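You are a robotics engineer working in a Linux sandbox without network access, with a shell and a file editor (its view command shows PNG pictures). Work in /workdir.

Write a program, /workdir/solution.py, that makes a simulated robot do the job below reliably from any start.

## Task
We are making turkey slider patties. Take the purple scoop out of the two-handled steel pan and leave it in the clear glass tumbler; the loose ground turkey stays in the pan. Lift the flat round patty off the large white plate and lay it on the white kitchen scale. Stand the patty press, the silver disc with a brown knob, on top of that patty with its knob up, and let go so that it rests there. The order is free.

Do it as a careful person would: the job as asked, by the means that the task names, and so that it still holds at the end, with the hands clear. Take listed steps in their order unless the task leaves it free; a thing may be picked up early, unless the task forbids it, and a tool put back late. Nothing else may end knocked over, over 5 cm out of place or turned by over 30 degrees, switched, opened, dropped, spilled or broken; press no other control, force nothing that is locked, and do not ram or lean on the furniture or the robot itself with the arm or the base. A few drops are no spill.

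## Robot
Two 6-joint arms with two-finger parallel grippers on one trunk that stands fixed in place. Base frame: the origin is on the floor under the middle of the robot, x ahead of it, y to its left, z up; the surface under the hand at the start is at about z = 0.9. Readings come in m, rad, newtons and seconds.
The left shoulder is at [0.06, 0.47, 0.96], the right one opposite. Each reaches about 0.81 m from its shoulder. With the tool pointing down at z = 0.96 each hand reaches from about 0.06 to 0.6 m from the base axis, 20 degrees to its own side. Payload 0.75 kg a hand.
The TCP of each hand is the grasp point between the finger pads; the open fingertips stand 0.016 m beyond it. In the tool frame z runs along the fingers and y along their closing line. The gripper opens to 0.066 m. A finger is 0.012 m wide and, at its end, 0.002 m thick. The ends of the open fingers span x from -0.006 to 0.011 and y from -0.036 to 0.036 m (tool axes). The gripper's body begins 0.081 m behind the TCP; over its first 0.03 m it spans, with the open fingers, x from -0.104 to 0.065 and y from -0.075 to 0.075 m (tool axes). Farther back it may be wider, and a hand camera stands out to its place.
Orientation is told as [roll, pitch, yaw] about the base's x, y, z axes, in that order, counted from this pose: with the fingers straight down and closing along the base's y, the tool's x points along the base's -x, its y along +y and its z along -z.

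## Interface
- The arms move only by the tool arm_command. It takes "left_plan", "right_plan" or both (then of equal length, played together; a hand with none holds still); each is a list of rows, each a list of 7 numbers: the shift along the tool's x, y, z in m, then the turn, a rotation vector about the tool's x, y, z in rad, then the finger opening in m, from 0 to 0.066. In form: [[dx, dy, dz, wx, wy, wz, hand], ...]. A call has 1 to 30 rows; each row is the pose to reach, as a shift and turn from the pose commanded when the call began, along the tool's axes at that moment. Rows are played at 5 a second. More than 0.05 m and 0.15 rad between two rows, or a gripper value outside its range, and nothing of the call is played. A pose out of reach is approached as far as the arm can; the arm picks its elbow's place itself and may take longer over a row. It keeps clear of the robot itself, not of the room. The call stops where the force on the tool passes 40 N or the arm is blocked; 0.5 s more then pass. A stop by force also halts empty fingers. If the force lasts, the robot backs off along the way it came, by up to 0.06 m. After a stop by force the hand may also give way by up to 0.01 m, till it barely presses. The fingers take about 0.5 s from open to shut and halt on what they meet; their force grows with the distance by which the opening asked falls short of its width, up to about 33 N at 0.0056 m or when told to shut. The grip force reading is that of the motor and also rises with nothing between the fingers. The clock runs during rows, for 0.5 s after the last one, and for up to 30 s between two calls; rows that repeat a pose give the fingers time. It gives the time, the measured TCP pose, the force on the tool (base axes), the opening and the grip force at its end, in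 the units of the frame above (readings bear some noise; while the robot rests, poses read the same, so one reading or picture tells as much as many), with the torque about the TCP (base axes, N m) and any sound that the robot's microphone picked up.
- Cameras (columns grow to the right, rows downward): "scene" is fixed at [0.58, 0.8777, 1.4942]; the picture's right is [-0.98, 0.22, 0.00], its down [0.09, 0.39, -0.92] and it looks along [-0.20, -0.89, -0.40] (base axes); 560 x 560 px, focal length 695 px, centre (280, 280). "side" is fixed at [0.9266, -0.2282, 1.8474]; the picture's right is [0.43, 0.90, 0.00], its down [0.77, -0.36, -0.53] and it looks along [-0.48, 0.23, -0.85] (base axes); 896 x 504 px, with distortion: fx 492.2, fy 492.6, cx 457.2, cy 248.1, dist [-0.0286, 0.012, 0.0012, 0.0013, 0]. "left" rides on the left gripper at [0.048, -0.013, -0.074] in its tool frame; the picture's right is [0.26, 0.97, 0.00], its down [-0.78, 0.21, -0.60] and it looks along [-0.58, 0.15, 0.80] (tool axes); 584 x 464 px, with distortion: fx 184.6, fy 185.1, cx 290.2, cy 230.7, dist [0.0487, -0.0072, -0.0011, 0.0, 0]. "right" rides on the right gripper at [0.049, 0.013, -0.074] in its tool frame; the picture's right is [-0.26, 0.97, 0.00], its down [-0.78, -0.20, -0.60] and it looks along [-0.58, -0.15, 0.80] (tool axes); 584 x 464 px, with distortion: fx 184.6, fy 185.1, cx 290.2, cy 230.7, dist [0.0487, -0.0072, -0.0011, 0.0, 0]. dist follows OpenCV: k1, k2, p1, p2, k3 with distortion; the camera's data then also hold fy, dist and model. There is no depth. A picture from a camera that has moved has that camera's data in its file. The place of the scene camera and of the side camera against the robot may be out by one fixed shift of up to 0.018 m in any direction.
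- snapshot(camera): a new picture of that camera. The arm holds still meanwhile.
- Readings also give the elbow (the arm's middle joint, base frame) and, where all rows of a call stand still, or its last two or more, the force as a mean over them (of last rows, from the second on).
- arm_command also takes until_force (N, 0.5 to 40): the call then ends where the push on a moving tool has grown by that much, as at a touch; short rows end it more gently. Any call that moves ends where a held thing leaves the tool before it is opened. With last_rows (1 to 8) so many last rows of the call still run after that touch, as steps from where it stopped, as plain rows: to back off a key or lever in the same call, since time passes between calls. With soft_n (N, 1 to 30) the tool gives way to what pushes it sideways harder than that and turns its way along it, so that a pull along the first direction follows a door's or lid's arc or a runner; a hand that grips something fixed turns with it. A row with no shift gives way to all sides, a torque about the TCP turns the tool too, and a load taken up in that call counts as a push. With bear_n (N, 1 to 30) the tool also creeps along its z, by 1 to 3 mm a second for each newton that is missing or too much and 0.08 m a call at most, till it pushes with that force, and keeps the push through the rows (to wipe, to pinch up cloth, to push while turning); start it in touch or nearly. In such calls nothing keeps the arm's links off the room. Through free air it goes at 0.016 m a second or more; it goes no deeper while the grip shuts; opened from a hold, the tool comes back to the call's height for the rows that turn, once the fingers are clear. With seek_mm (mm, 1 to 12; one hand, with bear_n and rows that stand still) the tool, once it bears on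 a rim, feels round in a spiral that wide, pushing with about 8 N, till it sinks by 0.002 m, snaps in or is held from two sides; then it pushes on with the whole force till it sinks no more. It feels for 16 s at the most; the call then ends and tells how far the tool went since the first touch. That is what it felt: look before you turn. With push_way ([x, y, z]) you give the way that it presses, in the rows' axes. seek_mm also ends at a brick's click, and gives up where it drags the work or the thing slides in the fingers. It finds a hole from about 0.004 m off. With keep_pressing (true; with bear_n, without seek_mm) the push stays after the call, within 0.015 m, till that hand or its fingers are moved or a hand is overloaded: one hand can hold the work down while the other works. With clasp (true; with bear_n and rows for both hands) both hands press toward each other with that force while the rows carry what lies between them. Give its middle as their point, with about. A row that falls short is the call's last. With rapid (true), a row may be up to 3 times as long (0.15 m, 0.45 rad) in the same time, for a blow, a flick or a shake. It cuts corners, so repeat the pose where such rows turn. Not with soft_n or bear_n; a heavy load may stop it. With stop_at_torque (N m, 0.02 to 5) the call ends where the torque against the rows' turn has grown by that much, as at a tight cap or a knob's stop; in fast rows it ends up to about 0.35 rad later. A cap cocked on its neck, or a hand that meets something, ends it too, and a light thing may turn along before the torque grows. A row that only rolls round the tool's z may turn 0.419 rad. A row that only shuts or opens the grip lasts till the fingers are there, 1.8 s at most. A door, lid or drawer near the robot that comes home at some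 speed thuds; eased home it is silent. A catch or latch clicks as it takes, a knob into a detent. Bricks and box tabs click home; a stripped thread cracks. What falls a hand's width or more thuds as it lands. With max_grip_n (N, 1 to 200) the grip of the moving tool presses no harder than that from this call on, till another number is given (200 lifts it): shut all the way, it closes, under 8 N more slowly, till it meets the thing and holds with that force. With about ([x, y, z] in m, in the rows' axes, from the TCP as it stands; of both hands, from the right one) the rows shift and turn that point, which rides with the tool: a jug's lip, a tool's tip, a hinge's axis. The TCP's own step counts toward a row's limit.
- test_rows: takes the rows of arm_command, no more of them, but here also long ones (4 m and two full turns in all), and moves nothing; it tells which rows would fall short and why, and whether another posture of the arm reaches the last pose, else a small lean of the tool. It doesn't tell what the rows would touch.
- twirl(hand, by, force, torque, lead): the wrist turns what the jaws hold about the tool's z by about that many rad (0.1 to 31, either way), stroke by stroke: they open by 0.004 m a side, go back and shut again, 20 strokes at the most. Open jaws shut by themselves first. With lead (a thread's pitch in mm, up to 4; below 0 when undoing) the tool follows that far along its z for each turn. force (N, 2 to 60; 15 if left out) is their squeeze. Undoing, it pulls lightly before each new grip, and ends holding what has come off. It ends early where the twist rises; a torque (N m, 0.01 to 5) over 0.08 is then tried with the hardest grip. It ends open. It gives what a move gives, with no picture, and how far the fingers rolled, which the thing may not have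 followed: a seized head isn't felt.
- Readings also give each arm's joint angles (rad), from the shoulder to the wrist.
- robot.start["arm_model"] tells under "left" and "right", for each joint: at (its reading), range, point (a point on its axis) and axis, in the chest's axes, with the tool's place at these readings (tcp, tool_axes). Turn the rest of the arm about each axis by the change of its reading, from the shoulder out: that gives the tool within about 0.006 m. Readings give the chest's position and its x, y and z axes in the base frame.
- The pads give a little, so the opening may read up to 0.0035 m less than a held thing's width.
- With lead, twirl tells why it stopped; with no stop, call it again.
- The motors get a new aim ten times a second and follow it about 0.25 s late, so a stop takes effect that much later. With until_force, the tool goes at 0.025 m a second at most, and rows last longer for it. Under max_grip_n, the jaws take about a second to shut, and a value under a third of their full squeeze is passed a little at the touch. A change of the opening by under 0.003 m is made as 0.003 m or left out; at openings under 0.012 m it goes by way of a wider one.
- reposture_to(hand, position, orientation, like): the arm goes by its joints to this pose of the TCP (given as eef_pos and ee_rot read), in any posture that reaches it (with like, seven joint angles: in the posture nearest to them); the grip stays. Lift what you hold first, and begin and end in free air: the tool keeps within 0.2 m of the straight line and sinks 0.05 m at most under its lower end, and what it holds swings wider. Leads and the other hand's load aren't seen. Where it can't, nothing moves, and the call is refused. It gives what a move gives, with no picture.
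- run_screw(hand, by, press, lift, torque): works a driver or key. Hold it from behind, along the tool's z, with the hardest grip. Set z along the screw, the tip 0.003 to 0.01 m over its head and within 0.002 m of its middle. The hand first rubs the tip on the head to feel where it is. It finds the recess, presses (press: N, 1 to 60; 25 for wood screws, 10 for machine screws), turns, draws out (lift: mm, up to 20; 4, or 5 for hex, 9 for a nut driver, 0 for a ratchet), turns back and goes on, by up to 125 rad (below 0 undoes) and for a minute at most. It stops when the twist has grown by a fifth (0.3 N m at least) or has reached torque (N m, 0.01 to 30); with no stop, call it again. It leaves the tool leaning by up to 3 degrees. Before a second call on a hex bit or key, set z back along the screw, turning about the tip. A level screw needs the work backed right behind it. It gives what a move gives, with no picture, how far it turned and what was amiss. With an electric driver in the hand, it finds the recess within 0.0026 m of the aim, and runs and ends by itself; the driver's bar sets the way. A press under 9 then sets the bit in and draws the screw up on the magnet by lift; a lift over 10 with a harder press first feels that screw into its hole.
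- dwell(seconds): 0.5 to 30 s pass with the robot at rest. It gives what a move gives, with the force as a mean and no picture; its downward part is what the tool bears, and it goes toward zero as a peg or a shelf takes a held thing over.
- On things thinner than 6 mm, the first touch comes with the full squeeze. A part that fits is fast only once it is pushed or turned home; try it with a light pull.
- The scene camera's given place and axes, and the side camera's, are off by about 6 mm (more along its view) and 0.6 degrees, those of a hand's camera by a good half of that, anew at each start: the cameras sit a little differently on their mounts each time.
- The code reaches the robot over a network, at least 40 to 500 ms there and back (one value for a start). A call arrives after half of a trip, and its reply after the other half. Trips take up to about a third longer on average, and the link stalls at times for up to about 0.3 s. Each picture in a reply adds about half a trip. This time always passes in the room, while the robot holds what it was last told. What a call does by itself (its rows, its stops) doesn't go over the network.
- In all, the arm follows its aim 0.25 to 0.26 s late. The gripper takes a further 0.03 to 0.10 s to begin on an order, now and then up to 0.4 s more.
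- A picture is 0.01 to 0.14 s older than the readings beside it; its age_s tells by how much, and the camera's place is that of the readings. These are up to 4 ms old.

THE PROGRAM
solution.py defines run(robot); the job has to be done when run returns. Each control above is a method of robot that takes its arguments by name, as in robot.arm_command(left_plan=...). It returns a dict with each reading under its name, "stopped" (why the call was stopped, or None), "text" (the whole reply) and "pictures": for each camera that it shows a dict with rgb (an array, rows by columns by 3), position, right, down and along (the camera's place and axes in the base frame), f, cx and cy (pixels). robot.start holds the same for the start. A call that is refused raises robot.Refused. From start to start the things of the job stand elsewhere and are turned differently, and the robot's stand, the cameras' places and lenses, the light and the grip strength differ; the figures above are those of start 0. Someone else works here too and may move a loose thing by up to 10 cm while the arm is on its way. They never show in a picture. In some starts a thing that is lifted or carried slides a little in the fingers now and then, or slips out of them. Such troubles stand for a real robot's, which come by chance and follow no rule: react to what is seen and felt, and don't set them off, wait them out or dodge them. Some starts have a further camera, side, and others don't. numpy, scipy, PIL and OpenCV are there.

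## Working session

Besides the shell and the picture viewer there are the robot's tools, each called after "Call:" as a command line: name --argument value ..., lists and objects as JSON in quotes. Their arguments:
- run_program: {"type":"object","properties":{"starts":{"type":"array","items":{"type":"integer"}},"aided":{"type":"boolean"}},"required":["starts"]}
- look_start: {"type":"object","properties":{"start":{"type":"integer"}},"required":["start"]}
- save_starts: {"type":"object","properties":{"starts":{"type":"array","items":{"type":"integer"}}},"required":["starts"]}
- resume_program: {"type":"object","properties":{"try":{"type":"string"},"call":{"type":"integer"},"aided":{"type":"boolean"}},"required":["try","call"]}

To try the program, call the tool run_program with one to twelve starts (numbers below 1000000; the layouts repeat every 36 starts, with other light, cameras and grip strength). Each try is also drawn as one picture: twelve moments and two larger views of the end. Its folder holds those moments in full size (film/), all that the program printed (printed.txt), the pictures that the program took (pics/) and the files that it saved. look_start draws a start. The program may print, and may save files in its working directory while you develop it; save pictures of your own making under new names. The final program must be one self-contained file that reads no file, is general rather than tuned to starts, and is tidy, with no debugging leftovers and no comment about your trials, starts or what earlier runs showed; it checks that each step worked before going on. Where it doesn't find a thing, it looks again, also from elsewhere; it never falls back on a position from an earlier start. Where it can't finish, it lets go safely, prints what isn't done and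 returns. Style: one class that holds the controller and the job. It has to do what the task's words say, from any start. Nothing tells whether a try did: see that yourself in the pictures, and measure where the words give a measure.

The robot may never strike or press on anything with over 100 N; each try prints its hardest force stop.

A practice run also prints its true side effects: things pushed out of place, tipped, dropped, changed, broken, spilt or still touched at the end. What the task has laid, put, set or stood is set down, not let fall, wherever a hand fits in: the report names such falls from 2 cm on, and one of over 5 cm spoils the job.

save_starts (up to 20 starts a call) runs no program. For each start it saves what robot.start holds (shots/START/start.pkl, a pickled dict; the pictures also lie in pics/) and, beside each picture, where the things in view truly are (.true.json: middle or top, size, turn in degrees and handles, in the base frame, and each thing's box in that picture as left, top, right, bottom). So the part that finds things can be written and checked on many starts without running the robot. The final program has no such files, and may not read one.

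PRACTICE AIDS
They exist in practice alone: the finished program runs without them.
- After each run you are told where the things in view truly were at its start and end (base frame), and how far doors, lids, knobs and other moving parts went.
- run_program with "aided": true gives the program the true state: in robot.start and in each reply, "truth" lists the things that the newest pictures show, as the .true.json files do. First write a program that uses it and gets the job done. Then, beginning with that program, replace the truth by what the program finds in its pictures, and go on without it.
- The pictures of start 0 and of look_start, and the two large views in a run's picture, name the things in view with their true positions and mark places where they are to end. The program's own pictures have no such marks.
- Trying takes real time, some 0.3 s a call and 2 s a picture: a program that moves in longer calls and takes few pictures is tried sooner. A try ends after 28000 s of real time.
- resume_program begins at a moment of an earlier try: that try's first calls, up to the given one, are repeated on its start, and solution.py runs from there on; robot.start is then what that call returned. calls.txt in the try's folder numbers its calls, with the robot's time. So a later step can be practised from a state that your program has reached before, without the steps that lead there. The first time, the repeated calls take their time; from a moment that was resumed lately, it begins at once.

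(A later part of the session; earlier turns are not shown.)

```bash
cd /workdir; mkdir -p src; cat > src/a_geometry.py <<'E'
"""Turkey sliders: patty onto the scale, press onto the patty, scoop into the tumbler."""
from types import SimpleNamespace

import cv2
import numpy as np
from scipy.ndimage import map_coordinates
from scipy.optimize import least_squares
from scipy.spatial.transform import Rotation

UP = np.array([0.0, 0.0, 1.0])

# The arms (m, rad).
HANDS = ("left", "right")
SIGN = {"left": -1.0, "right": 1.0}
OTHER = {"left": "right", "right": "left"}
SHOULDER = {"left": np.array([0.06, 0.47, 0.96]), "right": np.array([0.06, -0.47, 0.96])}
UPPER_ARM, ELBOW_BEND, FOREARM, HAND_LENGTH = 0.30594, 0.1974, 0.3, 0.1997
JOINT_LOW = np.array([-2.9, -1.7, 0.42, -2.9, -1.7, -2.95])
JOINT_HIGH = np.array([2.9, 1.15, 2.95, 2.9, 2.1, 2.95])
TOOL_DOWN = np.diag([-1.0, 1.0, -1.0])
TOOL_ON_WRIST = np.array([[0.0, 0.0, 1.0], [0.0, 1.0, 0.0], [-1.0, 0.0, 0.0]])
OPEN = 0.066
FINGERTIP = 0.016
# Corners of one finger in tool axes, with y counted outward from its pad.
FINGER = np.array([[0.010, 0, 0.016], [-0.002, 0, 0.016], [0.010, 0.003, 0.016], [-0.002, 0.003, 0.016],
                   [0.024, 0.005, -0.05], [0.024, 0.034, -0.05], [-0.02, 0.005, -0.062],
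                   [-0.02, 0.034, -0.062], [0.019, 0.006, -0.085], [-0.02, 0.006, -0.085],
                   [0.019, 0.034, -0.085]])

# The things (m); heights count from the table.
PLATE_RADIUS, PLATE_RIM, PLATE_WELL = 0.127, 0.0215, 0.006
SCALE_HALF, SCALE_CORNER, SCALE_TOP = (0.085, 0.11), 0.016, 0.018
PRESS_RADIUS, PRESS_HEIGHT, KNOB_RADIUS, KNOB_MIDDLE = 0.049, 0.075, 0.021, 0.060


def turn(vector):
    """Rotation matrix of a rotation vector."""
    return cv2.Rodrigues(np.asarray(vector, float))[0]


def turn_vector(matrix):
    return Rotation.from_matrix(matrix).as_rotvec()


def unit(vector):
    vector = np.asarray(vector, float)
    return vector / np.maximum(np.linalg.norm(vector, axis=-1, keepdims=True), 1e-12)


def frame(position=(0, 0, 0), axes=None):
    pose = np.eye(4)
    pose[:3, 3] = position
    if axes is not None:
        pose[:3, :3] = axes
    return pose


def twist(six):
    """Pose of a shift followed by a rotation vector."""
    return frame(six[:3], turn(six[3:]))


def inverse(pose):
    return frame(-pose[:3, :3].T @ pose[:3, 3], pose[:3, :3].T)


def apply(pose, points):
    return np.asarray(points, float) @ pose[:3, :3].T + pose[:3, 3]


def shifted(pose, shift):
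    return frame(pose[:3, 3] + shift, pose[:3, :3])


def between(first, second, part):
    swing = turn_vector(first[:3, :3].T @ second[:3, :3])
    return frame(first[:3, 3] + part * (second[:3, 3] - first[:3, 3]), first[:3, :3] @ turn(part * swing))


def distance(first, second):
    """Shift and angle between two poses."""
    return (np.linalg.norm(second[:3, 3] - first[:3, 3]),
            np.linalg.norm(turn_vector(first[:3, :3].T @ second[:3, :3])))


def flat(angle):
    return np.stack([np.cos(angle), np.sin(angle), np.zeros_like(angle, float)], -1)


def bearing(hand, point):
    return np.arctan2(point[1] - SHOULDER[hand][1], point[0] - SHOULDER[hand][0])


def tool_axes(heading, tilt=0.0, spin=0.0):
    """Fingers down, leaned by tilt toward heading, then spun about their own line."""
    return turn([0, 0, heading]) @ turn([0, -tilt, 0]) @ TOOL_DOWN @ turn([0, 0, spin])


def forward(hand, q):
    """Tool pose at six joint angles."""
    sign = SIGN[hand]
    axes = turn([0, 0, sign * q[0]])
    point = SHOULDER[hand] + UPPER_ARM * (axes @ [np.sin(q[1] + ELBOW_BEND), 0, np.cos(q[1] + ELBOW_BEND)])
    axes = axes @ turn([0, q[1] + q[2] - np.pi / 2, 0])
    point = point + FOREARM * axes[:, 0]
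    axes = axes @ turn([sign * q[3], 0, 0]) @ turn([0, q[4], 0]) @ turn([sign * q[5], 0, 0])
    return frame(point + HAND_LENGTH * axes[:, 0], axes @ TOOL_ON_WRIST)


def backward(hand, pose):
    """Joint angles for a tool pose, elbow up and wrist bent forward; None if out of reach."""
    wrist = pose[:3, 3] - HAND_LENGTH * pose[:3, 2] - SHOULDER[hand]
    heading, out = np.arctan2(wrist[1], wrist[0]), np.hypot(wrist[0], wrist[1])
    cosine = (wrist @ wrist - UPPER_ARM ** 2 - FOREARM ** 2) / (2 * UPPER_ARM * FOREARM)
    if abs(cosine) >= 1:
        return None
    elbow = np.arccos(cosine)
    upper = np.arctan2(out, wrist[2]) - np.arctan2(FOREARM * np.sin(elbow), UPPER_ARM + FOREARM * cosine)
    rest = (turn([0, 0, heading]) @ turn([0, upper + elbow - np.pi / 2, 0])).T @ pose[:3, :3] @ TOOL_ON_WRIST.T
    sign = SIGN[hand]
    return np.array([sign * heading, upper - ELBOW_BEND, elbow + ELBOW_BEND,
                     sign * np.arctan2(rest[1, 0], -rest[2, 0]), np.arccos(np.clip(rest[0, 0], -1, 1)),
                     sign * np.arctan2(rest[0, 1], rest[0, 2])])


def pixels(view, local):
    """Pixels of points given in a camera's axes; NaN behind the camera."""
    depth = np.where(local[..., 2] > 0.002, local[..., 2], np.nan)
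    x, y = local[..., 0] / depth, local[..., 1] / depth
    k1, k2, p1, p2, k3 = view.dist
    r = np.minimum(x * x + y * y, 4.5)
    gain = 1 + r * (k1 + r * (k2 + r * k3))
    return np.stack([view.K[0, 0] * (x * gain + 2 * p1 * x * y + p2 * (r + 2 * x * x)) + view.K[0, 2],
                     view.K[1, 1] * (y * gain + p1 * (r + 2 * y * y) + 2 * p2 * x * y) + view.K[1, 2]], -1)


def project(view, points, eye=None):
    eye = view.eye if eye is None else eye
    return pixels(view, (np.asarray(points, float) - eye[:3, 3]) @ eye[:3, :3])


def rays(view, uv):
    """Unit lines of sight through pixels, in base axes."""
    uv = np.asarray(uv, float)
    plain = cv2.undistortPointsIter(uv.reshape(-1, 1, 2), view.K, view.dist, None, None,
                                    (cv2.TERM_CRITERIA_COUNT, 20, 0)).reshape(uv.shape)
    return unit(np.concatenate([plain, np.ones(uv.shape[:-1] + (1,))], -1)) @ view.eye[:3, :3].T


def on_level(view, uv, height):
    """Where the lines of sight through pixels meet a level plane."""
    lines = rays(view, uv)
    return view.eye[:3, 3] + lines * ((height - view.eye[2, 3]) / np.minimum(lines[..., 2:], -1e-3))


def sample(image, uv):
    """Image values at pixels; NaN outside the picture."""
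    uv = np.nan_to_num(uv, nan=-9.0)
    return map_coordinates(image, [uv[..., 1], uv[..., 0]], order=1, cval=np.nan)


def circle(radius, height, count):
    """Points of a level circle and their outward normals."""
    normals = flat(np.linspace(0, 2 * np.pi, count, endpoint=False))
    return radius * normals + height * UP, normals


def rounded_rectangle(half, corner, height, count):
    along = np.linspace(-1, 1, count)
    points, normals = [], []
    for side in (-1, 1):
        points += [np.c_[np.full(count, side * half[0]), along * (half[1] - corner), np.full(count, height)],
                   np.c_[along * (half[0] - corner), np.full(count, side * half[1]), np.full(count, height)]]
        normals += [np.tile([side, 0.0, 0.0], (count, 1)), np.tile([0.0, side, 0.0], (count, 1))]
    return np.concatenate(points), np.concatenate(normals)


OUTLINES = {"plate": circle(PLATE_RADIUS, PLATE_RIM, 72),
            "scale": rounded_rectangle(SCALE_HALF, SCALE_CORNER, SCALE_TOP - 0.0015, 18)}


def picture_normals(to_pixels, points, normals):
    """Pixels of a level outline and its unit outward normals in the picture."""
    uv = to_pixels(points)
    along = unit(to_pixels(points + 1e-4 * np.cross(UP, normals)) - uv)
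    across = np.stack([along[..., 1], -along[..., 0]], -1)
    outward = to_pixels(points + 1e-4 * normals) - uv
    return uv, across * np.sign((across * outward).sum(-1, keepdims=True))


def bright_edges(image, uv, normals, reach):
    """Along each normal, the sharpest step from bright to dark within reach: its pixel and whether it is one."""
    steps = np.arange(-np.max(reach) - 3, np.max(reach) + 3.01, 0.5)
    values = sample(image, uv[:, None] + steps[None, :, None] * normals[:, None])
    inside, outside, steps = values[:, :-12], values[:, 12:], steps[6:-6]
    valid = (np.abs(steps) <= np.reshape(reach, (-1, 1))) & (outside < 0.6 * inside) & (inside > 0.12)
    slope = np.where(valid, np.nan_to_num(values[:, 5:-7] - values[:, 7:-5]), 0)
    best = slope.argmax(1)
    weight = np.maximum(slope - 0.5 * slope.max(1, keepdims=True), 0) * (np.abs(steps - steps[best][:, None]) <= 2)
    offset = (weight * steps).sum(1) / np.maximum(weight.sum(1), 1e-9)
    return uv + offset[:, None] * normals, slope.max(1) > 0.02
E
cat > dev/bundle.py <<'E'
# offline: per-picture camera poses from known outlines, then fit of kinematic error models
import sys,glob,pickle; sys.path.insert(0,'src')
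from a_geometry import *
np.set_printoptions(precision=2,suppress=True,linewidth=200)
def mkview(r):
    d=r['pic']; v=SimpleNamespace(name=r['cam'],rgb=d['rgb'])
    u,_,w=np.linalg.svd(np.array([d['right'],d['down'],d['along']]).T); v.given=frame(d['position'],u@w); v.eye=v.given
    v.K=np.array([[d['f'],0,d['cx']],[0,d.get('fy',d['f']),d['cy']],[0,0,1.]]); v.dist=np.array(d.get('dist',np.zeros(5)),float)
    g=cv2.GaussianBlur(d['rgb'].astype(np.float32)/255,(0,0),0.7); v.white=(g[...,1:].mean(2))**1.6
    if v.name in HANDS:
        v.q=np.array(r['read'][v.name+'_joint angles'])[[0,1,3,4,5,6]]; gap=r['read'][v.name+'_finger_gap']
        m=np.zeros(v.rgb.shape[:2],np.uint8); T=forward(v.name,v.q)
        for s in(-1,1):
            P=(FINGER+[0,gap/2,0])*[1,s,1]; uv=project(v,apply(T,P)); cv2.fillConvexPoly(m,cv2.convexHull(np.clip(uv[np.isfinite(uv[:,0])],-3000,3000).astype(np.int32)),1)
        v.mask=cv2.dilate(m,np.ones((17,17),np.uint8))>0; v.white[v.mask]=np.nan
    return v
def fitpose(v,pl,x0):
    P=np.r_[OUTLINES['plate'][0]+[*pl[:2],0.9],OUTLINES['scale'][0]+[pl[0]-0.08,pl[1]+0.25,0.9]]; N=np.r_[OUTLINES['plate'][1],OUTLINES['scale'][1]]
    x=x0.copy()
    for w in(30,20,10,5,3,3):
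        uv,n=picture_normals(lambda p:project(v,p,v.given@twist(x)),P,N); vis=np.isfinite(sample(v.white,uv))
        E,ok=bright_edges(v.white,uv[vis],n[vis],w)
        if ok.sum()<30: return None
        Q=P[vis][ok];E=E[ok];n=n[vis][ok]
        f=lambda x:np.r_[((project(v,Q,v.given@twist(x))-E)*n).sum(1),x[:3]/0.05,x[3:]/0.2]
        so=least_squares(f,x,loss='cauchy',f_scale=max(w/6,0.5)); x=so.x
    return dict(v=v,x=x,Q=Q,E=E,n=n,e=np.median(abs(so.fun)),fr=(abs(so.fun[:-6])<1.5).sum()/vis.sum())
if __name__=='__main__':
  for run in sys.argv[1:]:
   for h in HANDS:
    O=[]
    for f in sorted(glob.glob(run+f'/snap*_{h}_*.pkl')):
        if 'gap' in f: continue
        r=pickle.load(open(f,'rb')); o=fitpose(mkview(r),np.array(r['truth']['turkey patty']['centre']),np.zeros(6))
        if o and o['fr']>0.8: O.append(o)
    def eye(v,dq,m): return forward(h,v.q+dq)@inverse(forward(h,v.q))@v.given@twist(m)
    for play in (1e-5,0.005):
        def res(x):
            o=[x[:6]/0.05,x[6:9]/0.003,x[9:12]/0.005,x[13:]/play]
            for i,k in enumerate(O): o.append((((project(k['v'],k['Q'],eye(k['v'],x[:6]+x[13+6*i:19+6*i],x[6:12]))-k['E'])*k['n']).sum(1)+x[12])/1.0)
            return np.concatenate(o)
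        s=least_squares(res,np.zeros(13+6*len(O)),loss='soft_l1',x_scale='jac'); x=s.x
        print(run,h,len(O),'play',play,'rms',np.std(s.fun[12+6*len(O):]).round(2),'dq',np.degrees(x[:6]),'mount',x[6:9]*1e3,np.degrees(x[9:12]),'bloom',x[12].round(2))
    for i,k in enumerate(O): print('   q',k['v'].q,'play',np.degrees(x[13+6*i:19+6*i]),'tcp',1e3*(forward(h,k['v'].q+x[:6]+x[13+6*i:19+6*i])-forward(h,k['v'].q+x[:6]))[:3,3],len(k['Q']),round(k['e'],2))
E
python3 dev/bundle.py runs/006_start6 runs/006_start30
```

```text
runs/006_start6 left 12 play 1e-05 rms 0.29 dq [ 0.45  0.16 -0.24 -1.32  0.22 -1.95] mount [-0.05  0.97 -0.62] [ 0.17 -0.13 -0.06] bloom -0.15
runs/006_start6 left 12 play 0.005 rms 0.21 dq [ 0.58  0.38 -0.43 -1.51  0.23 -1.78] mount [-0.11  1.47 -1.98] [ 0.14 -0.13 -0.07] bloom -0.13
   q [ 1.27  0.41  0.85 -0.16  1.43 -2.2 ] play [ 0.06  0.04  0.01 -0.09  0.02 -0.07] tcp [-0.25 -0.12 -0.39] 90 0.08
   q [ 0.78  0.45  0.86  0.34  1.53 -1.83] play [ 0.05 -0.05 -0.03  0.02  0.02  0.06] tcp [-0.51 -0.24  0.62] 116 0.06
   q [ 1.32  0.48  0.92  2.68 -1.4  -1.02] play [-0.12  0.09 -0.02  0.02 -0.08 -0.01] tcp [ 1.    0.45 -0.87] 94 0.1
   q [ 0.93  0.04  1.47  0.1   1.23 -1.44] play [ 0.04 -0.04  0.02  0.04  0.03  0.06] tcp [-0.48 -0.04  0.14] 101 0.09
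   q [ 0.9   0.49  0.69  0.23  1.58 -1.77] play [ 0.03 -0.04 -0.03  0.03  0.03  0.04] tcp [-0.44 -0.08  0.58] 117 0.06
   q [ 1.3   0.28  1.15 -0.35  1.54 -0.62] play [-0.05  0.02  0.06  0.05  0.05 -0.01] tcp [ 0.13  0.35 -0.55] 98 0.07
   q [ 1.36  0.64  0.59 -0.6   1.65 -2.84] play [-0.03  0.02  0.05 -0.07  0.05 -0.06] tcp [ 0.41  0.35 -0.44] 87 0.13
   q [ 0.57  0.6   0.88 -2.26 -1.56 -0.54] play [ 0.04 -0.07 -0.05  0.08  0.01 -0.02] tcp [-0.44 -0.4   1.12] 85 0.07
   q [ 1.06 -0.02  1.48 -0.03  1.24  1.01] play [-0.03 -0.01  0.04  0.03  0.06 -0.01] tcp [-0.04  0.35 -0.26] 105 0.05
   q [ 0.79  0.15  1.4  -2.69 -1.19  0.39] play [ 0.03 -0.04 -0.01 -0.01 -0.07 -0.04] tcp [-0.42  0.07  0.33] 104 0.12
   q [ 0.66  0.12  1.54  0.    0.42 -2.9 ] play [-0.04  0.1  -0.04 -0.04 -0.1   0.03] tcp [ 0.7   0.   -0.37] 64 0.05
   q [ 0.64  0.06  1.42  0.    1.02 -0.01] play [ 0.01 -0.   -0.   -0.08 -0.01  0.  ] tcp [0.11 0.11 0.07] 63 0.09
runs/006_start6 right 15 play 1e-05 rms 0.88 dq [ 1.94 -0.1   0.13 -3.83 -1.53 -2.28] mount [-1.36 -3.82  1.86] [-0.34  0.18  0.04] bloom -0.05
runs/006_start6 right 15 play 0.005 rms 0.25 dq [ 2.04 -0.06  0.09 -3.96 -1.49 -2.11] mount [-1.68 -2.24  2.36] [-0.04  0.19  0.12] bloom -0.14
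   q [ 0.58  0.    1.28 -0.    1.88  0.58] play [ 0.06 -0.22  0.07  0.18  0.2  -0.02] tcp [-1.8  -0.12  0.96] 83 0.07
   q [ 1.16  0.01  1.35  2.84 -1.41  0.3 ] play [ 0.04 -0.03  0.03  0.1  -0.12  0.05] tcp [-0.75 -0.24 -0.27] 107 0.08
   q [0.61 0.05 1.37 0.47 1.33 1.55] play [-0.13 -0.01  0.05 -0.12  0.02 -0.1 ] tcp [ 0.8  -1.11 -0.39] 113 0.15
   q [ 1.14  0.    1.44 -0.14  1.45  0.97] play [ 0.01  0.06 -0.13  0.04 -0.04  0.18] tcp [0.06 0.68 0.32] 98 0.06
   q [ 1.08 -0.17  1.68  0.05  1.22  2.52] play [ 0.1  -0.01 -0.02 -0.02  0.07  0.04] tcp [-0.65  0.11  0.09] 89 0.06
   q [0.96 0.33 0.93 0.27 1.73 2.54] play [-0.1  -0.01 -0.03  0.07 -0.09 -0.09] tcp [0.68 0.03 0.3 ] 85 0.07
   q [ 0.38  0.39  1.07 -2.41 -1.53  0.86] play [ 0.02  0.07  0.04 -0.04  0.06 -0.1 ] tcp [ 0.2   0.18 -0.82] 78 0.07
   q [ 1.01 -0.04  1.5   0.03  1.25  0.17] play [ 0.04  0.05 -0.04 -0.06 -0.12  0.01] tcp [0.25 0.59 0.06] 103 0.08
   q [1.05 0.17 1.19 0.13 1.44 0.65] play [-0.13  0.02 -0.12 -0.1  -0.25 -0.01] tcp [1.8  0.35 0.85] 78 0.07
   q [ 1.13  0.34  0.88 -0.21  1.75  0.4 ] play [-0.05  0.02 -0.04  0.06 -0.05 -0.03] tcp [ 0.31  0.15 -0.02] 110 0.09
   q [ 1.1  -0.13  1.58  0.03  1.36  2.12] play [ 0.07 -0.03 -0.03 -0.04  0.06  0.07] tcp [-0.39 -0.03  0.32] 114 0.06
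   q [ 0.78  0.02  1.38  0.06  1.26 -1.83] play [ 0.1   0.07  0.01 -0.02  0.08  0.19] tcp [-0.58  0.46 -0.74] 85 0.15
   q [ 0.91  0.54  0.53 -0.04  1.98  0.44] play [-0.05 -0.02 -0.03  0.01 -0.05 -0.03] tcp [ 0.41 -0.14  0.36] 108 0.1
   q [ 0.48  0.54  1.15 -0.01  1.9   0.  ] play [-0.01 -0.02  0.18  0.14  0.11 -0.04] tcp [-1.1  -0.16 -0.4 ] 49 0.06
   q [ 0.4   0.29  0.99  0.27  1.48 -0.57] play [ 0.03  0.01  0.07 -0.23  0.07 -0.1 ] tcp [-0.01 -0.59 -0.75] 70 0.05
runs/006_start30 left 12 play 1e-05 rms 0.8 dq [ 0.5  -0.11  0.52  0.33 -2.01  1.34] mount [-2.69  2.04 -6.31] [0.24 0.29 0.09] bloom -0.24
runs/006_start30 left 12 play 0.005 rms 0.27 dq [ 0.95 -0.66  0.84 -0.31 -1.95  2.11] mount [-1.83 -0.5  -5.92] [0.02 0.16 0.11] bloom 0.08
   q [ 1.25  0.2   1.16 -0.17  1.32 -2.17] play [ 0.19  0.22 -0.13  0.    0.06  0.27] tcp [-1.33 -1.27 -1.14] 87 0.06
   q [ 0.71  0.28  1.13  0.35  1.44 -1.87] play [-0.05 -0.16  0.08 -0.12 -0.16 -0.24] tcp [0.58 0.61 0.87] 118 0.08
   q [ 1.3   0.24  1.21  2.66 -1.31 -0.95] play [ 0.04  0.12  0.1   0.17 -0.16  0.13] tcp [-0.89  0.15 -2.11] 93 0.06
   q [ 0.86 -0.1   1.62  0.1   1.21 -1.44] play [ 0.09 -0.1  -0.07  0.02 -0.02  0.09] tcp [-0.53 -0.45  1.21] 122 0.09
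   q [ 0.84  0.28  1.02  0.22  1.46 -1.8 ] play [-0.02 -0.05  0.03 -0.02 -0.07 -0.17] tcp [0.18 0.15 0.34] 118 0.07
   q [ 1.27  0.11  1.37 -0.35  1.48 -0.58] play [0.12 0.15 0.02 0.31 0.   0.13] tcp [-1.73 -0.97 -1.59] 103 0.08
   q [ 1.34  0.39  1.02 -0.61  1.52 -2.72] play [0.14 0.23 0.12 0.15 0.24 0.18] tcp [-1.66 -0.21 -3.2 ] 90 0.04
   q [ 0.49  0.44  1.14 -2.25 -1.52 -0.63] play [-0.18 -0.13 -0.02 -0.03  0.04 -0.34] tcp [1.1  1.18 1.13] 83 0.07
   q [ 1.   -0.17  1.63 -0.03  1.23  1.02] play [ 0.13 -0.12 -0.01  0.04  0.06  0.1 ] tcp [-1.16 -0.15  0.79] 117 0.09
   q [ 0.7  -0.02  1.58 -2.68 -1.17  0.36] play [-0.02 -0.05 -0.16 -0.06  0.08 -0.05] tcp [ 0.7  -0.14  1.44] 96 0.07
   q [ 0.59 -0.01  1.66 -0.01  0.39 -2.89] play [-0.49  0.08 -0.02 -0.2  -0.07 -0.09] tcp [ 3.04  3.72 -0.36] 52 0.04
   q [ 0.56 -0.04  1.53  0.    1.   -0.01] play [-0.19 -0.13  0.05 -0.22 -0.01 -0.07] tcp [0.78 2.09 0.71] 65 0.08
runs/006_start30 right 15 play 1e-05 rms 0.52 dq [ 0.96 -0.07  0.18 -1.82 -0.75  0.23] mount [-3.48 -2.56 -1.02] [0.05 0.31 0.04] bloom -0.12
runs/006_start30 right 15 play 0.005 rms 0.22 dq [ 0.91 -0.16  0.24 -1.75 -0.74  0.13] mount [-3.32 -2.18 -0.3 ] [0.14 0.23 0.19] bloom -0.16
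   q [0.69 0.11 1.14 0.   1.9  0.68] play [ 0.05 -0.09 -0.01  0.02  0.11  0.07] tcp [-0.74 -0.11  0.66] 89 0.06
   q [ 1.2   0.17  1.15  2.85 -1.45  0.27] play [ 0.03 -0.05 -0.02  0.04 -0.    0.03] tcp [-0.38  0.03  0.49] 101 0.07
   q [0.7  0.18 1.19 0.46 1.37 1.58] play [-0.06  0.01  0.02 -0.06  0.02 -0.07] tcp [ 0.45 -0.51 -0.33] 115 0.12
   q [ 1.19  0.16  1.25 -0.14  1.49  0.95] play [ 0.05 -0.01 -0.01  0.   -0.04  0.06] tcp [-0.31  0.28  0.15] 102 0.1
   q [ 1.14 -0.01  1.52  0.04  1.23  2.54] play [ 0.05 -0.04  0.   -0.01 -0.05 -0.01] tcp [-0.32  0.21  0.34] 82 0.07
   q [ 0.47  0.54  0.83 -2.41 -1.58  0.93] play [ 0.    0.11  0.02  0.01  0.02 -0.21] tcp [ 0.23  0.17 -1.14] 79 0.09
   q [ 0.95  0.44  0.73 -0.07  1.99 -1.35] play [ 0.08  0.02 -0.03  0.01 -0.04  0.07] tcp [-0.42  0.61 -0.07] 85 0.11
   q [1.07 0.11 1.3  0.03 1.29 0.17] play [ 0.03 -0.02 -0.   -0.09 -0.05 -0.02] tcp [0.07 0.08 0.25] 103 0.09
   q [1.1  0.37 0.89 0.13 1.54 0.66] play [-0.03 -0.   -0.01 -0.02 -0.08  0.04] tcp [0.44 0.1  0.18] 73 0.07
   q [1.15 0.02 1.42 0.04 1.37 2.12] play [ 0.1   0.   -0.03 -0.03 -0.04 -0.04] tcp [-0.47  0.44  0.19] 106 0.08
   q [ 0.85  0.16  1.21  0.06  1.3  -1.82] play [ 0.04  0.02 -0.04 -0.05 -0.    0.01] tcp [-0.06  0.25  0.05] 84 0.13
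   q [ 1.11  0.41  0.67 -0.1   1.8   1.61] play [ 0.02 -0.03  0.   -0.01  0.02  0.01] tcp [-0.18 -0.11  0.22] 113 0.07
   q [0.68 0.41 0.73 0.47 1.83 2.58] play [-0.08  0.03  0.03  0.01  0.   -0.08] tcp [ 0.54 -0.39 -0.34] 90 0.12
   q [0.58 0.61 0.96 0.   1.97 0.01] play [-0.4  -0.01  0.02  0.6   0.11  0.24] tcp [ 0.23 -1.18  0.07] 53 0.07
   q [ 0.49  0.42  0.78  0.27  1.55 -0.55] play [-0.03  0.05  0.05 -0.11  0.03 -0.1 ] tcp [ 0.41 -0.57 -0.9 ] 74 0.05
```

```bash
cd /workdir; ls; ls dev src runs; cat src/a_geometry.py
```

```text
dev
pics
runs
shots
solution.py
src
start0
dev:
__pycache__
bundle.py
crops.py
kin.py
lib.py
mont.py
snaps.py
summ.py
tri.py
truepose.py

runs:
003_start0
004_start0
004_start5
004_start7
005_start1
005_start3
006_start30
006_start6

src:
a_geometry.py
"""Turkey sliders: patty onto the scale, press onto the patty, scoop into the tumbler."""
from types import SimpleNamespace

import cv2
import numpy as np
from scipy.ndimage import map_coordinates
from scipy.optimize import least_squares
from scipy.spatial.transform import Rotation

UP = np.array([0.0, 0.0, 1.0])

# The arms (m, rad).
HANDS = ("left", "right")
SIGN = {"left": -1.0, "right": 1.0}
OTHER = {"left": "right", "right": "left"}
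SHOULDER = {"left": np.array([0.06, 0.47, 0.96]), "right": np.array([0.06, -0.47, 0.96])}
UPPER_ARM, ELBOW_BEND, FOREARM, HAND_LENGTH = 0.30594, 0.1974, 0.3, 0.1997
JOINT_LOW = np.array([-2.9, -1.7, 0.42, -2.9, -1.7, -2.95])
JOINT_HIGH = np.array([2.9, 1.15, 2.95, 2.9, 2.1, 2.95])
TOOL_DOWN = np.diag([-1.0, 1.0, -1.0])
TOOL_ON_WRIST = np.array([[0.0, 0.0, 1.0], [0.0, 1.0, 0.0], [-1.0, 0.0, 0.0]])
OPEN = 0.066
FINGERTIP = 0.016
# Corners of one finger in tool axes, with y counted outward from its pad.
FINGER = np.array([[0.010, 0, 0.016], [-0.002, 0, 0.016], [0.010, 0.003, 0.016], [-0.002, 0.003, 0.016],
                   [0.024, 0.005, -0.05], [0.024, 0.034, -0.05], [-0.02, 0.005, -0.062],
                   [-0.02, 0.034, -0.062], [0.019, 0.006, -0.085], [-0.02, 0.006, -0.085],
                   [0.019, 0.034, -0.085]])

# The things (m); heights count from the table.
PLATE_RADIUS, PLATE_RIM, PLATE_WELL = 0.127, 0.0215, 0.006
SCALE_HALF, SCALE_CORNER, SCALE_TOP = (0.085, 0.11), 0.016, 0.018
PRESS_RADIUS, PRESS_HEIGHT, KNOB_RADIUS, KNOB_MIDDLE = 0.049, 0.075, 0.021, 0.060


def turn(vector):
    """Rotation matrix of a rotation vector."""
    return cv2.Rodrigues(np.asarray(vector, float))[0]


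def turn_vector(matrix):
    return Rotation.from_matrix(matrix).as_rotvec()


def unit(vector):
    vector = np.asarray(vector, float)
    return vector / np.maximum(np.linalg.norm(vector, axis=-1, keepdims=True), 1e-12)


def frame(position=(0, 0, 0), axes=None):
    pose = np.eye(4)
    pose[:3, 3] = position
    if axes is not None:
        pose[:3, :3] = axes
    return pose


def twist(six):
    """Pose of a shift followed by a rotation vector."""
    return frame(six[:3], turn(six[3:]))


def inverse(pose):
    return frame(-pose[:3, :3].T @ pose[:3, 3], pose[:3, :3].T)


def apply(pose, points):
    return np.asarray(points, float) @ pose[:3, :3].T + pose[:3, 3]


def shifted(pose, shift):
    return frame(pose[:3, 3] + shift, pose[:3, :3])


def between(first, second, part):
    swing = turn_vector(first[:3, :3].T @ second[:3, :3])
    return frame(first[:3, 3] + part * (second[:3, 3] - first[:3, 3]), first[:3, :3] @ turn(part * swing))


def distance(first, second):
    """Shift and angle between two poses."""
    return (np.linalg.norm(second[:3, 3] - first[:3, 3]),
            np.linalg.norm(turn_vector(first[:3, :3].T @ second[:3, :3])))


def flat(angle):
    return np.stack([np.cos(angle), np.sin(angle), np.zeros_like(angle, float)], -1)


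def bearing(hand, point):
    return np.arctan2(point[1] - SHOULDER[hand][1], point[0] - SHOULDER[hand][0])


def tool_axes(heading, tilt=0.0, spin=0.0):
    """Fingers down, leaned by tilt toward heading, then spun about their own line."""
    return turn([0, 0, heading]) @ turn([0, -tilt, 0]) @ TOOL_DOWN @ turn([0, 0, spin])


def forward(hand, q):
    """Tool pose at six joint angles."""
    sign = SIGN[hand]
    axes = turn([0, 0, sign * q[0]])
    point = SHOULDER[hand] + UPPER_ARM * (axes @ [np.sin(q[1] + ELBOW_BEND), 0, np.cos(q[1] + ELBOW_BEND)])
    axes = axes @ turn([0, q[1] + q[2] - np.pi / 2, 0])
    point = point + FOREARM * axes[:, 0]
    axes = axes @ turn([sign * q[3], 0, 0]) @ turn([0, q[4], 0]) @ turn([sign * q[5], 0, 0])
    return frame(point + HAND_LENGTH * axes[:, 0], axes @ TOOL_ON_WRIST)


def backward(hand, pose):
    """Joint angles for a tool pose, elbow up and wrist bent forward; None if out of reach."""
    wrist = pose[:3, 3] - HAND_LENGTH * pose[:3, 2] - SHOULDER[hand]
    heading, out = np.arctan2(wrist[1], wrist[0]), np.hypot(wrist[0], wrist[1])
    cosine = (wrist @ wrist - UPPER_ARM ** 2 - FOREARM ** 2) / (2 * UPPER_ARM * FOREARM)
    if abs(cosine) >= 1:
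        return None
    elbow = np.arccos(cosine)
    upper = np.arctan2(out, wrist[2]) - np.arctan2(FOREARM * np.sin(elbow), UPPER_ARM + FOREARM * cosine)
    rest = (turn([0, 0, heading]) @ turn([0, upper + elbow - np.pi / 2, 0])).T @ pose[:3, :3] @ TOOL_ON_WRIST.T
    sign = SIGN[hand]
    return np.array([sign * heading, upper - ELBOW_BEND, elbow + ELBOW_BEND,
                     sign * np.arctan2(rest[1, 0], -rest[2, 0]), np.arccos(np.clip(rest[0, 0], -1, 1)),
                     sign * np.arctan2(rest[0, 1], rest[0, 2])])


def pixels(view, local):
    """Pixels of points given in a camera's axes; NaN behind the camera."""
    depth = np.where(local[..., 2] > 0.002, local[..., 2], np.nan)
    x, y = local[..., 0] / depth, local[..., 1] / depth
    k1, k2, p1, p2, k3 = view.dist
    r = np.minimum(x * x + y * y, 4.5)
    gain = 1 + r * (k1 + r * (k2 + r * k3))
    return np.stack([view.K[0, 0] * (x * gain + 2 * p1 * x * y + p2 * (r + 2 * x * x)) + view.K[0, 2],
                     view.K[1, 1] * (y * gain + p1 * (r + 2 * y * y) + 2 * p2 * x * y) + view.K[1, 2]], -1)


def project(view, points, eye=None):
    eye = view.eye if eye is None else eye
    return pixels(view, (np.asarray(points, float) - eye[:3, 3]) @ eye[:3, :3])


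def rays(view, uv):
    """Unit lines of sight through pixels, in base axes."""
    uv = np.asarray(uv, float)
    plain = cv2.undistortPointsIter(uv.reshape(-1, 1, 2), view.K, view.dist, None, None,
                                    (cv2.TERM_CRITERIA_COUNT, 20, 0)).reshape(uv.shape)
    return unit(np.concatenate([plain, np.ones(uv.shape[:-1] + (1,))], -1)) @ view.eye[:3, :3].T


def on_level(view, uv, height):
    """Where the lines of sight through pixels meet a level plane."""
    lines = rays(view, uv)
    return view.eye[:3, 3] + lines * ((height - view.eye[2, 3]) / np.minimum(lines[..., 2:], -1e-3))


def sample(image, uv):
    """Image values at pixels; NaN outside the picture."""
    uv = np.nan_to_num(uv, nan=-9.0)
    return map_coordinates(image, [uv[..., 1], uv[..., 0]], order=1, cval=np.nan)


def circle(radius, height, count):
    """Points of a level circle and their outward normals."""
    normals = flat(np.linspace(0, 2 * np.pi, count, endpoint=False))
    return radius * normals + height * UP, normals


def rounded_rectangle(half, corner, height, count):
    along = np.linspace(-1, 1, count)
    points, normals = [], []
    for side in (-1, 1):
        points += [np.c_[np.full(count, side * half[0]), along * (half[1] - corner), np.full(count, height)],
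                   np.c_[along * (half[0] - corner), np.full(count, side * half[1]), np.full(count, height)]]
        normals += [np.tile([side, 0.0, 0.0], (count, 1)), np.tile([0.0, side, 0.0], (count, 1))]
    return np.concatenate(points), np.concatenate(normals)


OUTLINES = {"plate": circle(PLATE_RADIUS, PLATE_RIM, 72),
            "scale": rounded_rectangle(SCALE_HALF, SCALE_CORNER, SCALE_TOP - 0.0015, 18)}


def picture_normals(to_pixels, points, normals):
    """Pixels of a level outline and its unit outward normals in the picture."""
    uv = to_pixels(points)
    along = unit(to_pixels(points + 1e-4 * np.cross(UP, normals)) - uv)
    across = np.stack([along[..., 1], -along[..., 0]], -1)
    outward = to_pixels(points + 1e-4 * normals) - uv
    return uv, across * np.sign((across * outward).sum(-1, keepdims=True))


def bright_edges(image, uv, normals, reach):
    """Along each normal, the sharpest step from bright to dark within reach: its pixel and whether it is one."""
    steps = np.arange(-np.max(reach) - 3, np.max(reach) + 3.01, 0.5)
    values = sample(image, uv[:, None] + steps[None, :, None] * normals[:, None])
    inside, outside, steps = values[:, :-12], values[:, 12:], steps[6:-6]
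    valid = (np.abs(steps) <= np.reshape(reach, (-1, 1))) & (outside < 0.6 * inside) & (inside > 0.12)
    slope = np.where(valid, np.nan_to_num(values[:, 5:-7] - values[:, 7:-5]), 0)
    best = slope.argmax(1)
    weight = np.maximum(slope - 0.5 * slope.max(1, keepdims=True), 0) * (np.abs(steps - steps[best][:, None]) <= 2)
    offset = (weight * steps).sum(1) / np.maximum(weight.sum(1), 1e-9)
    return uv + offset[:, None] * normals, slope.max(1) > 0.02
```

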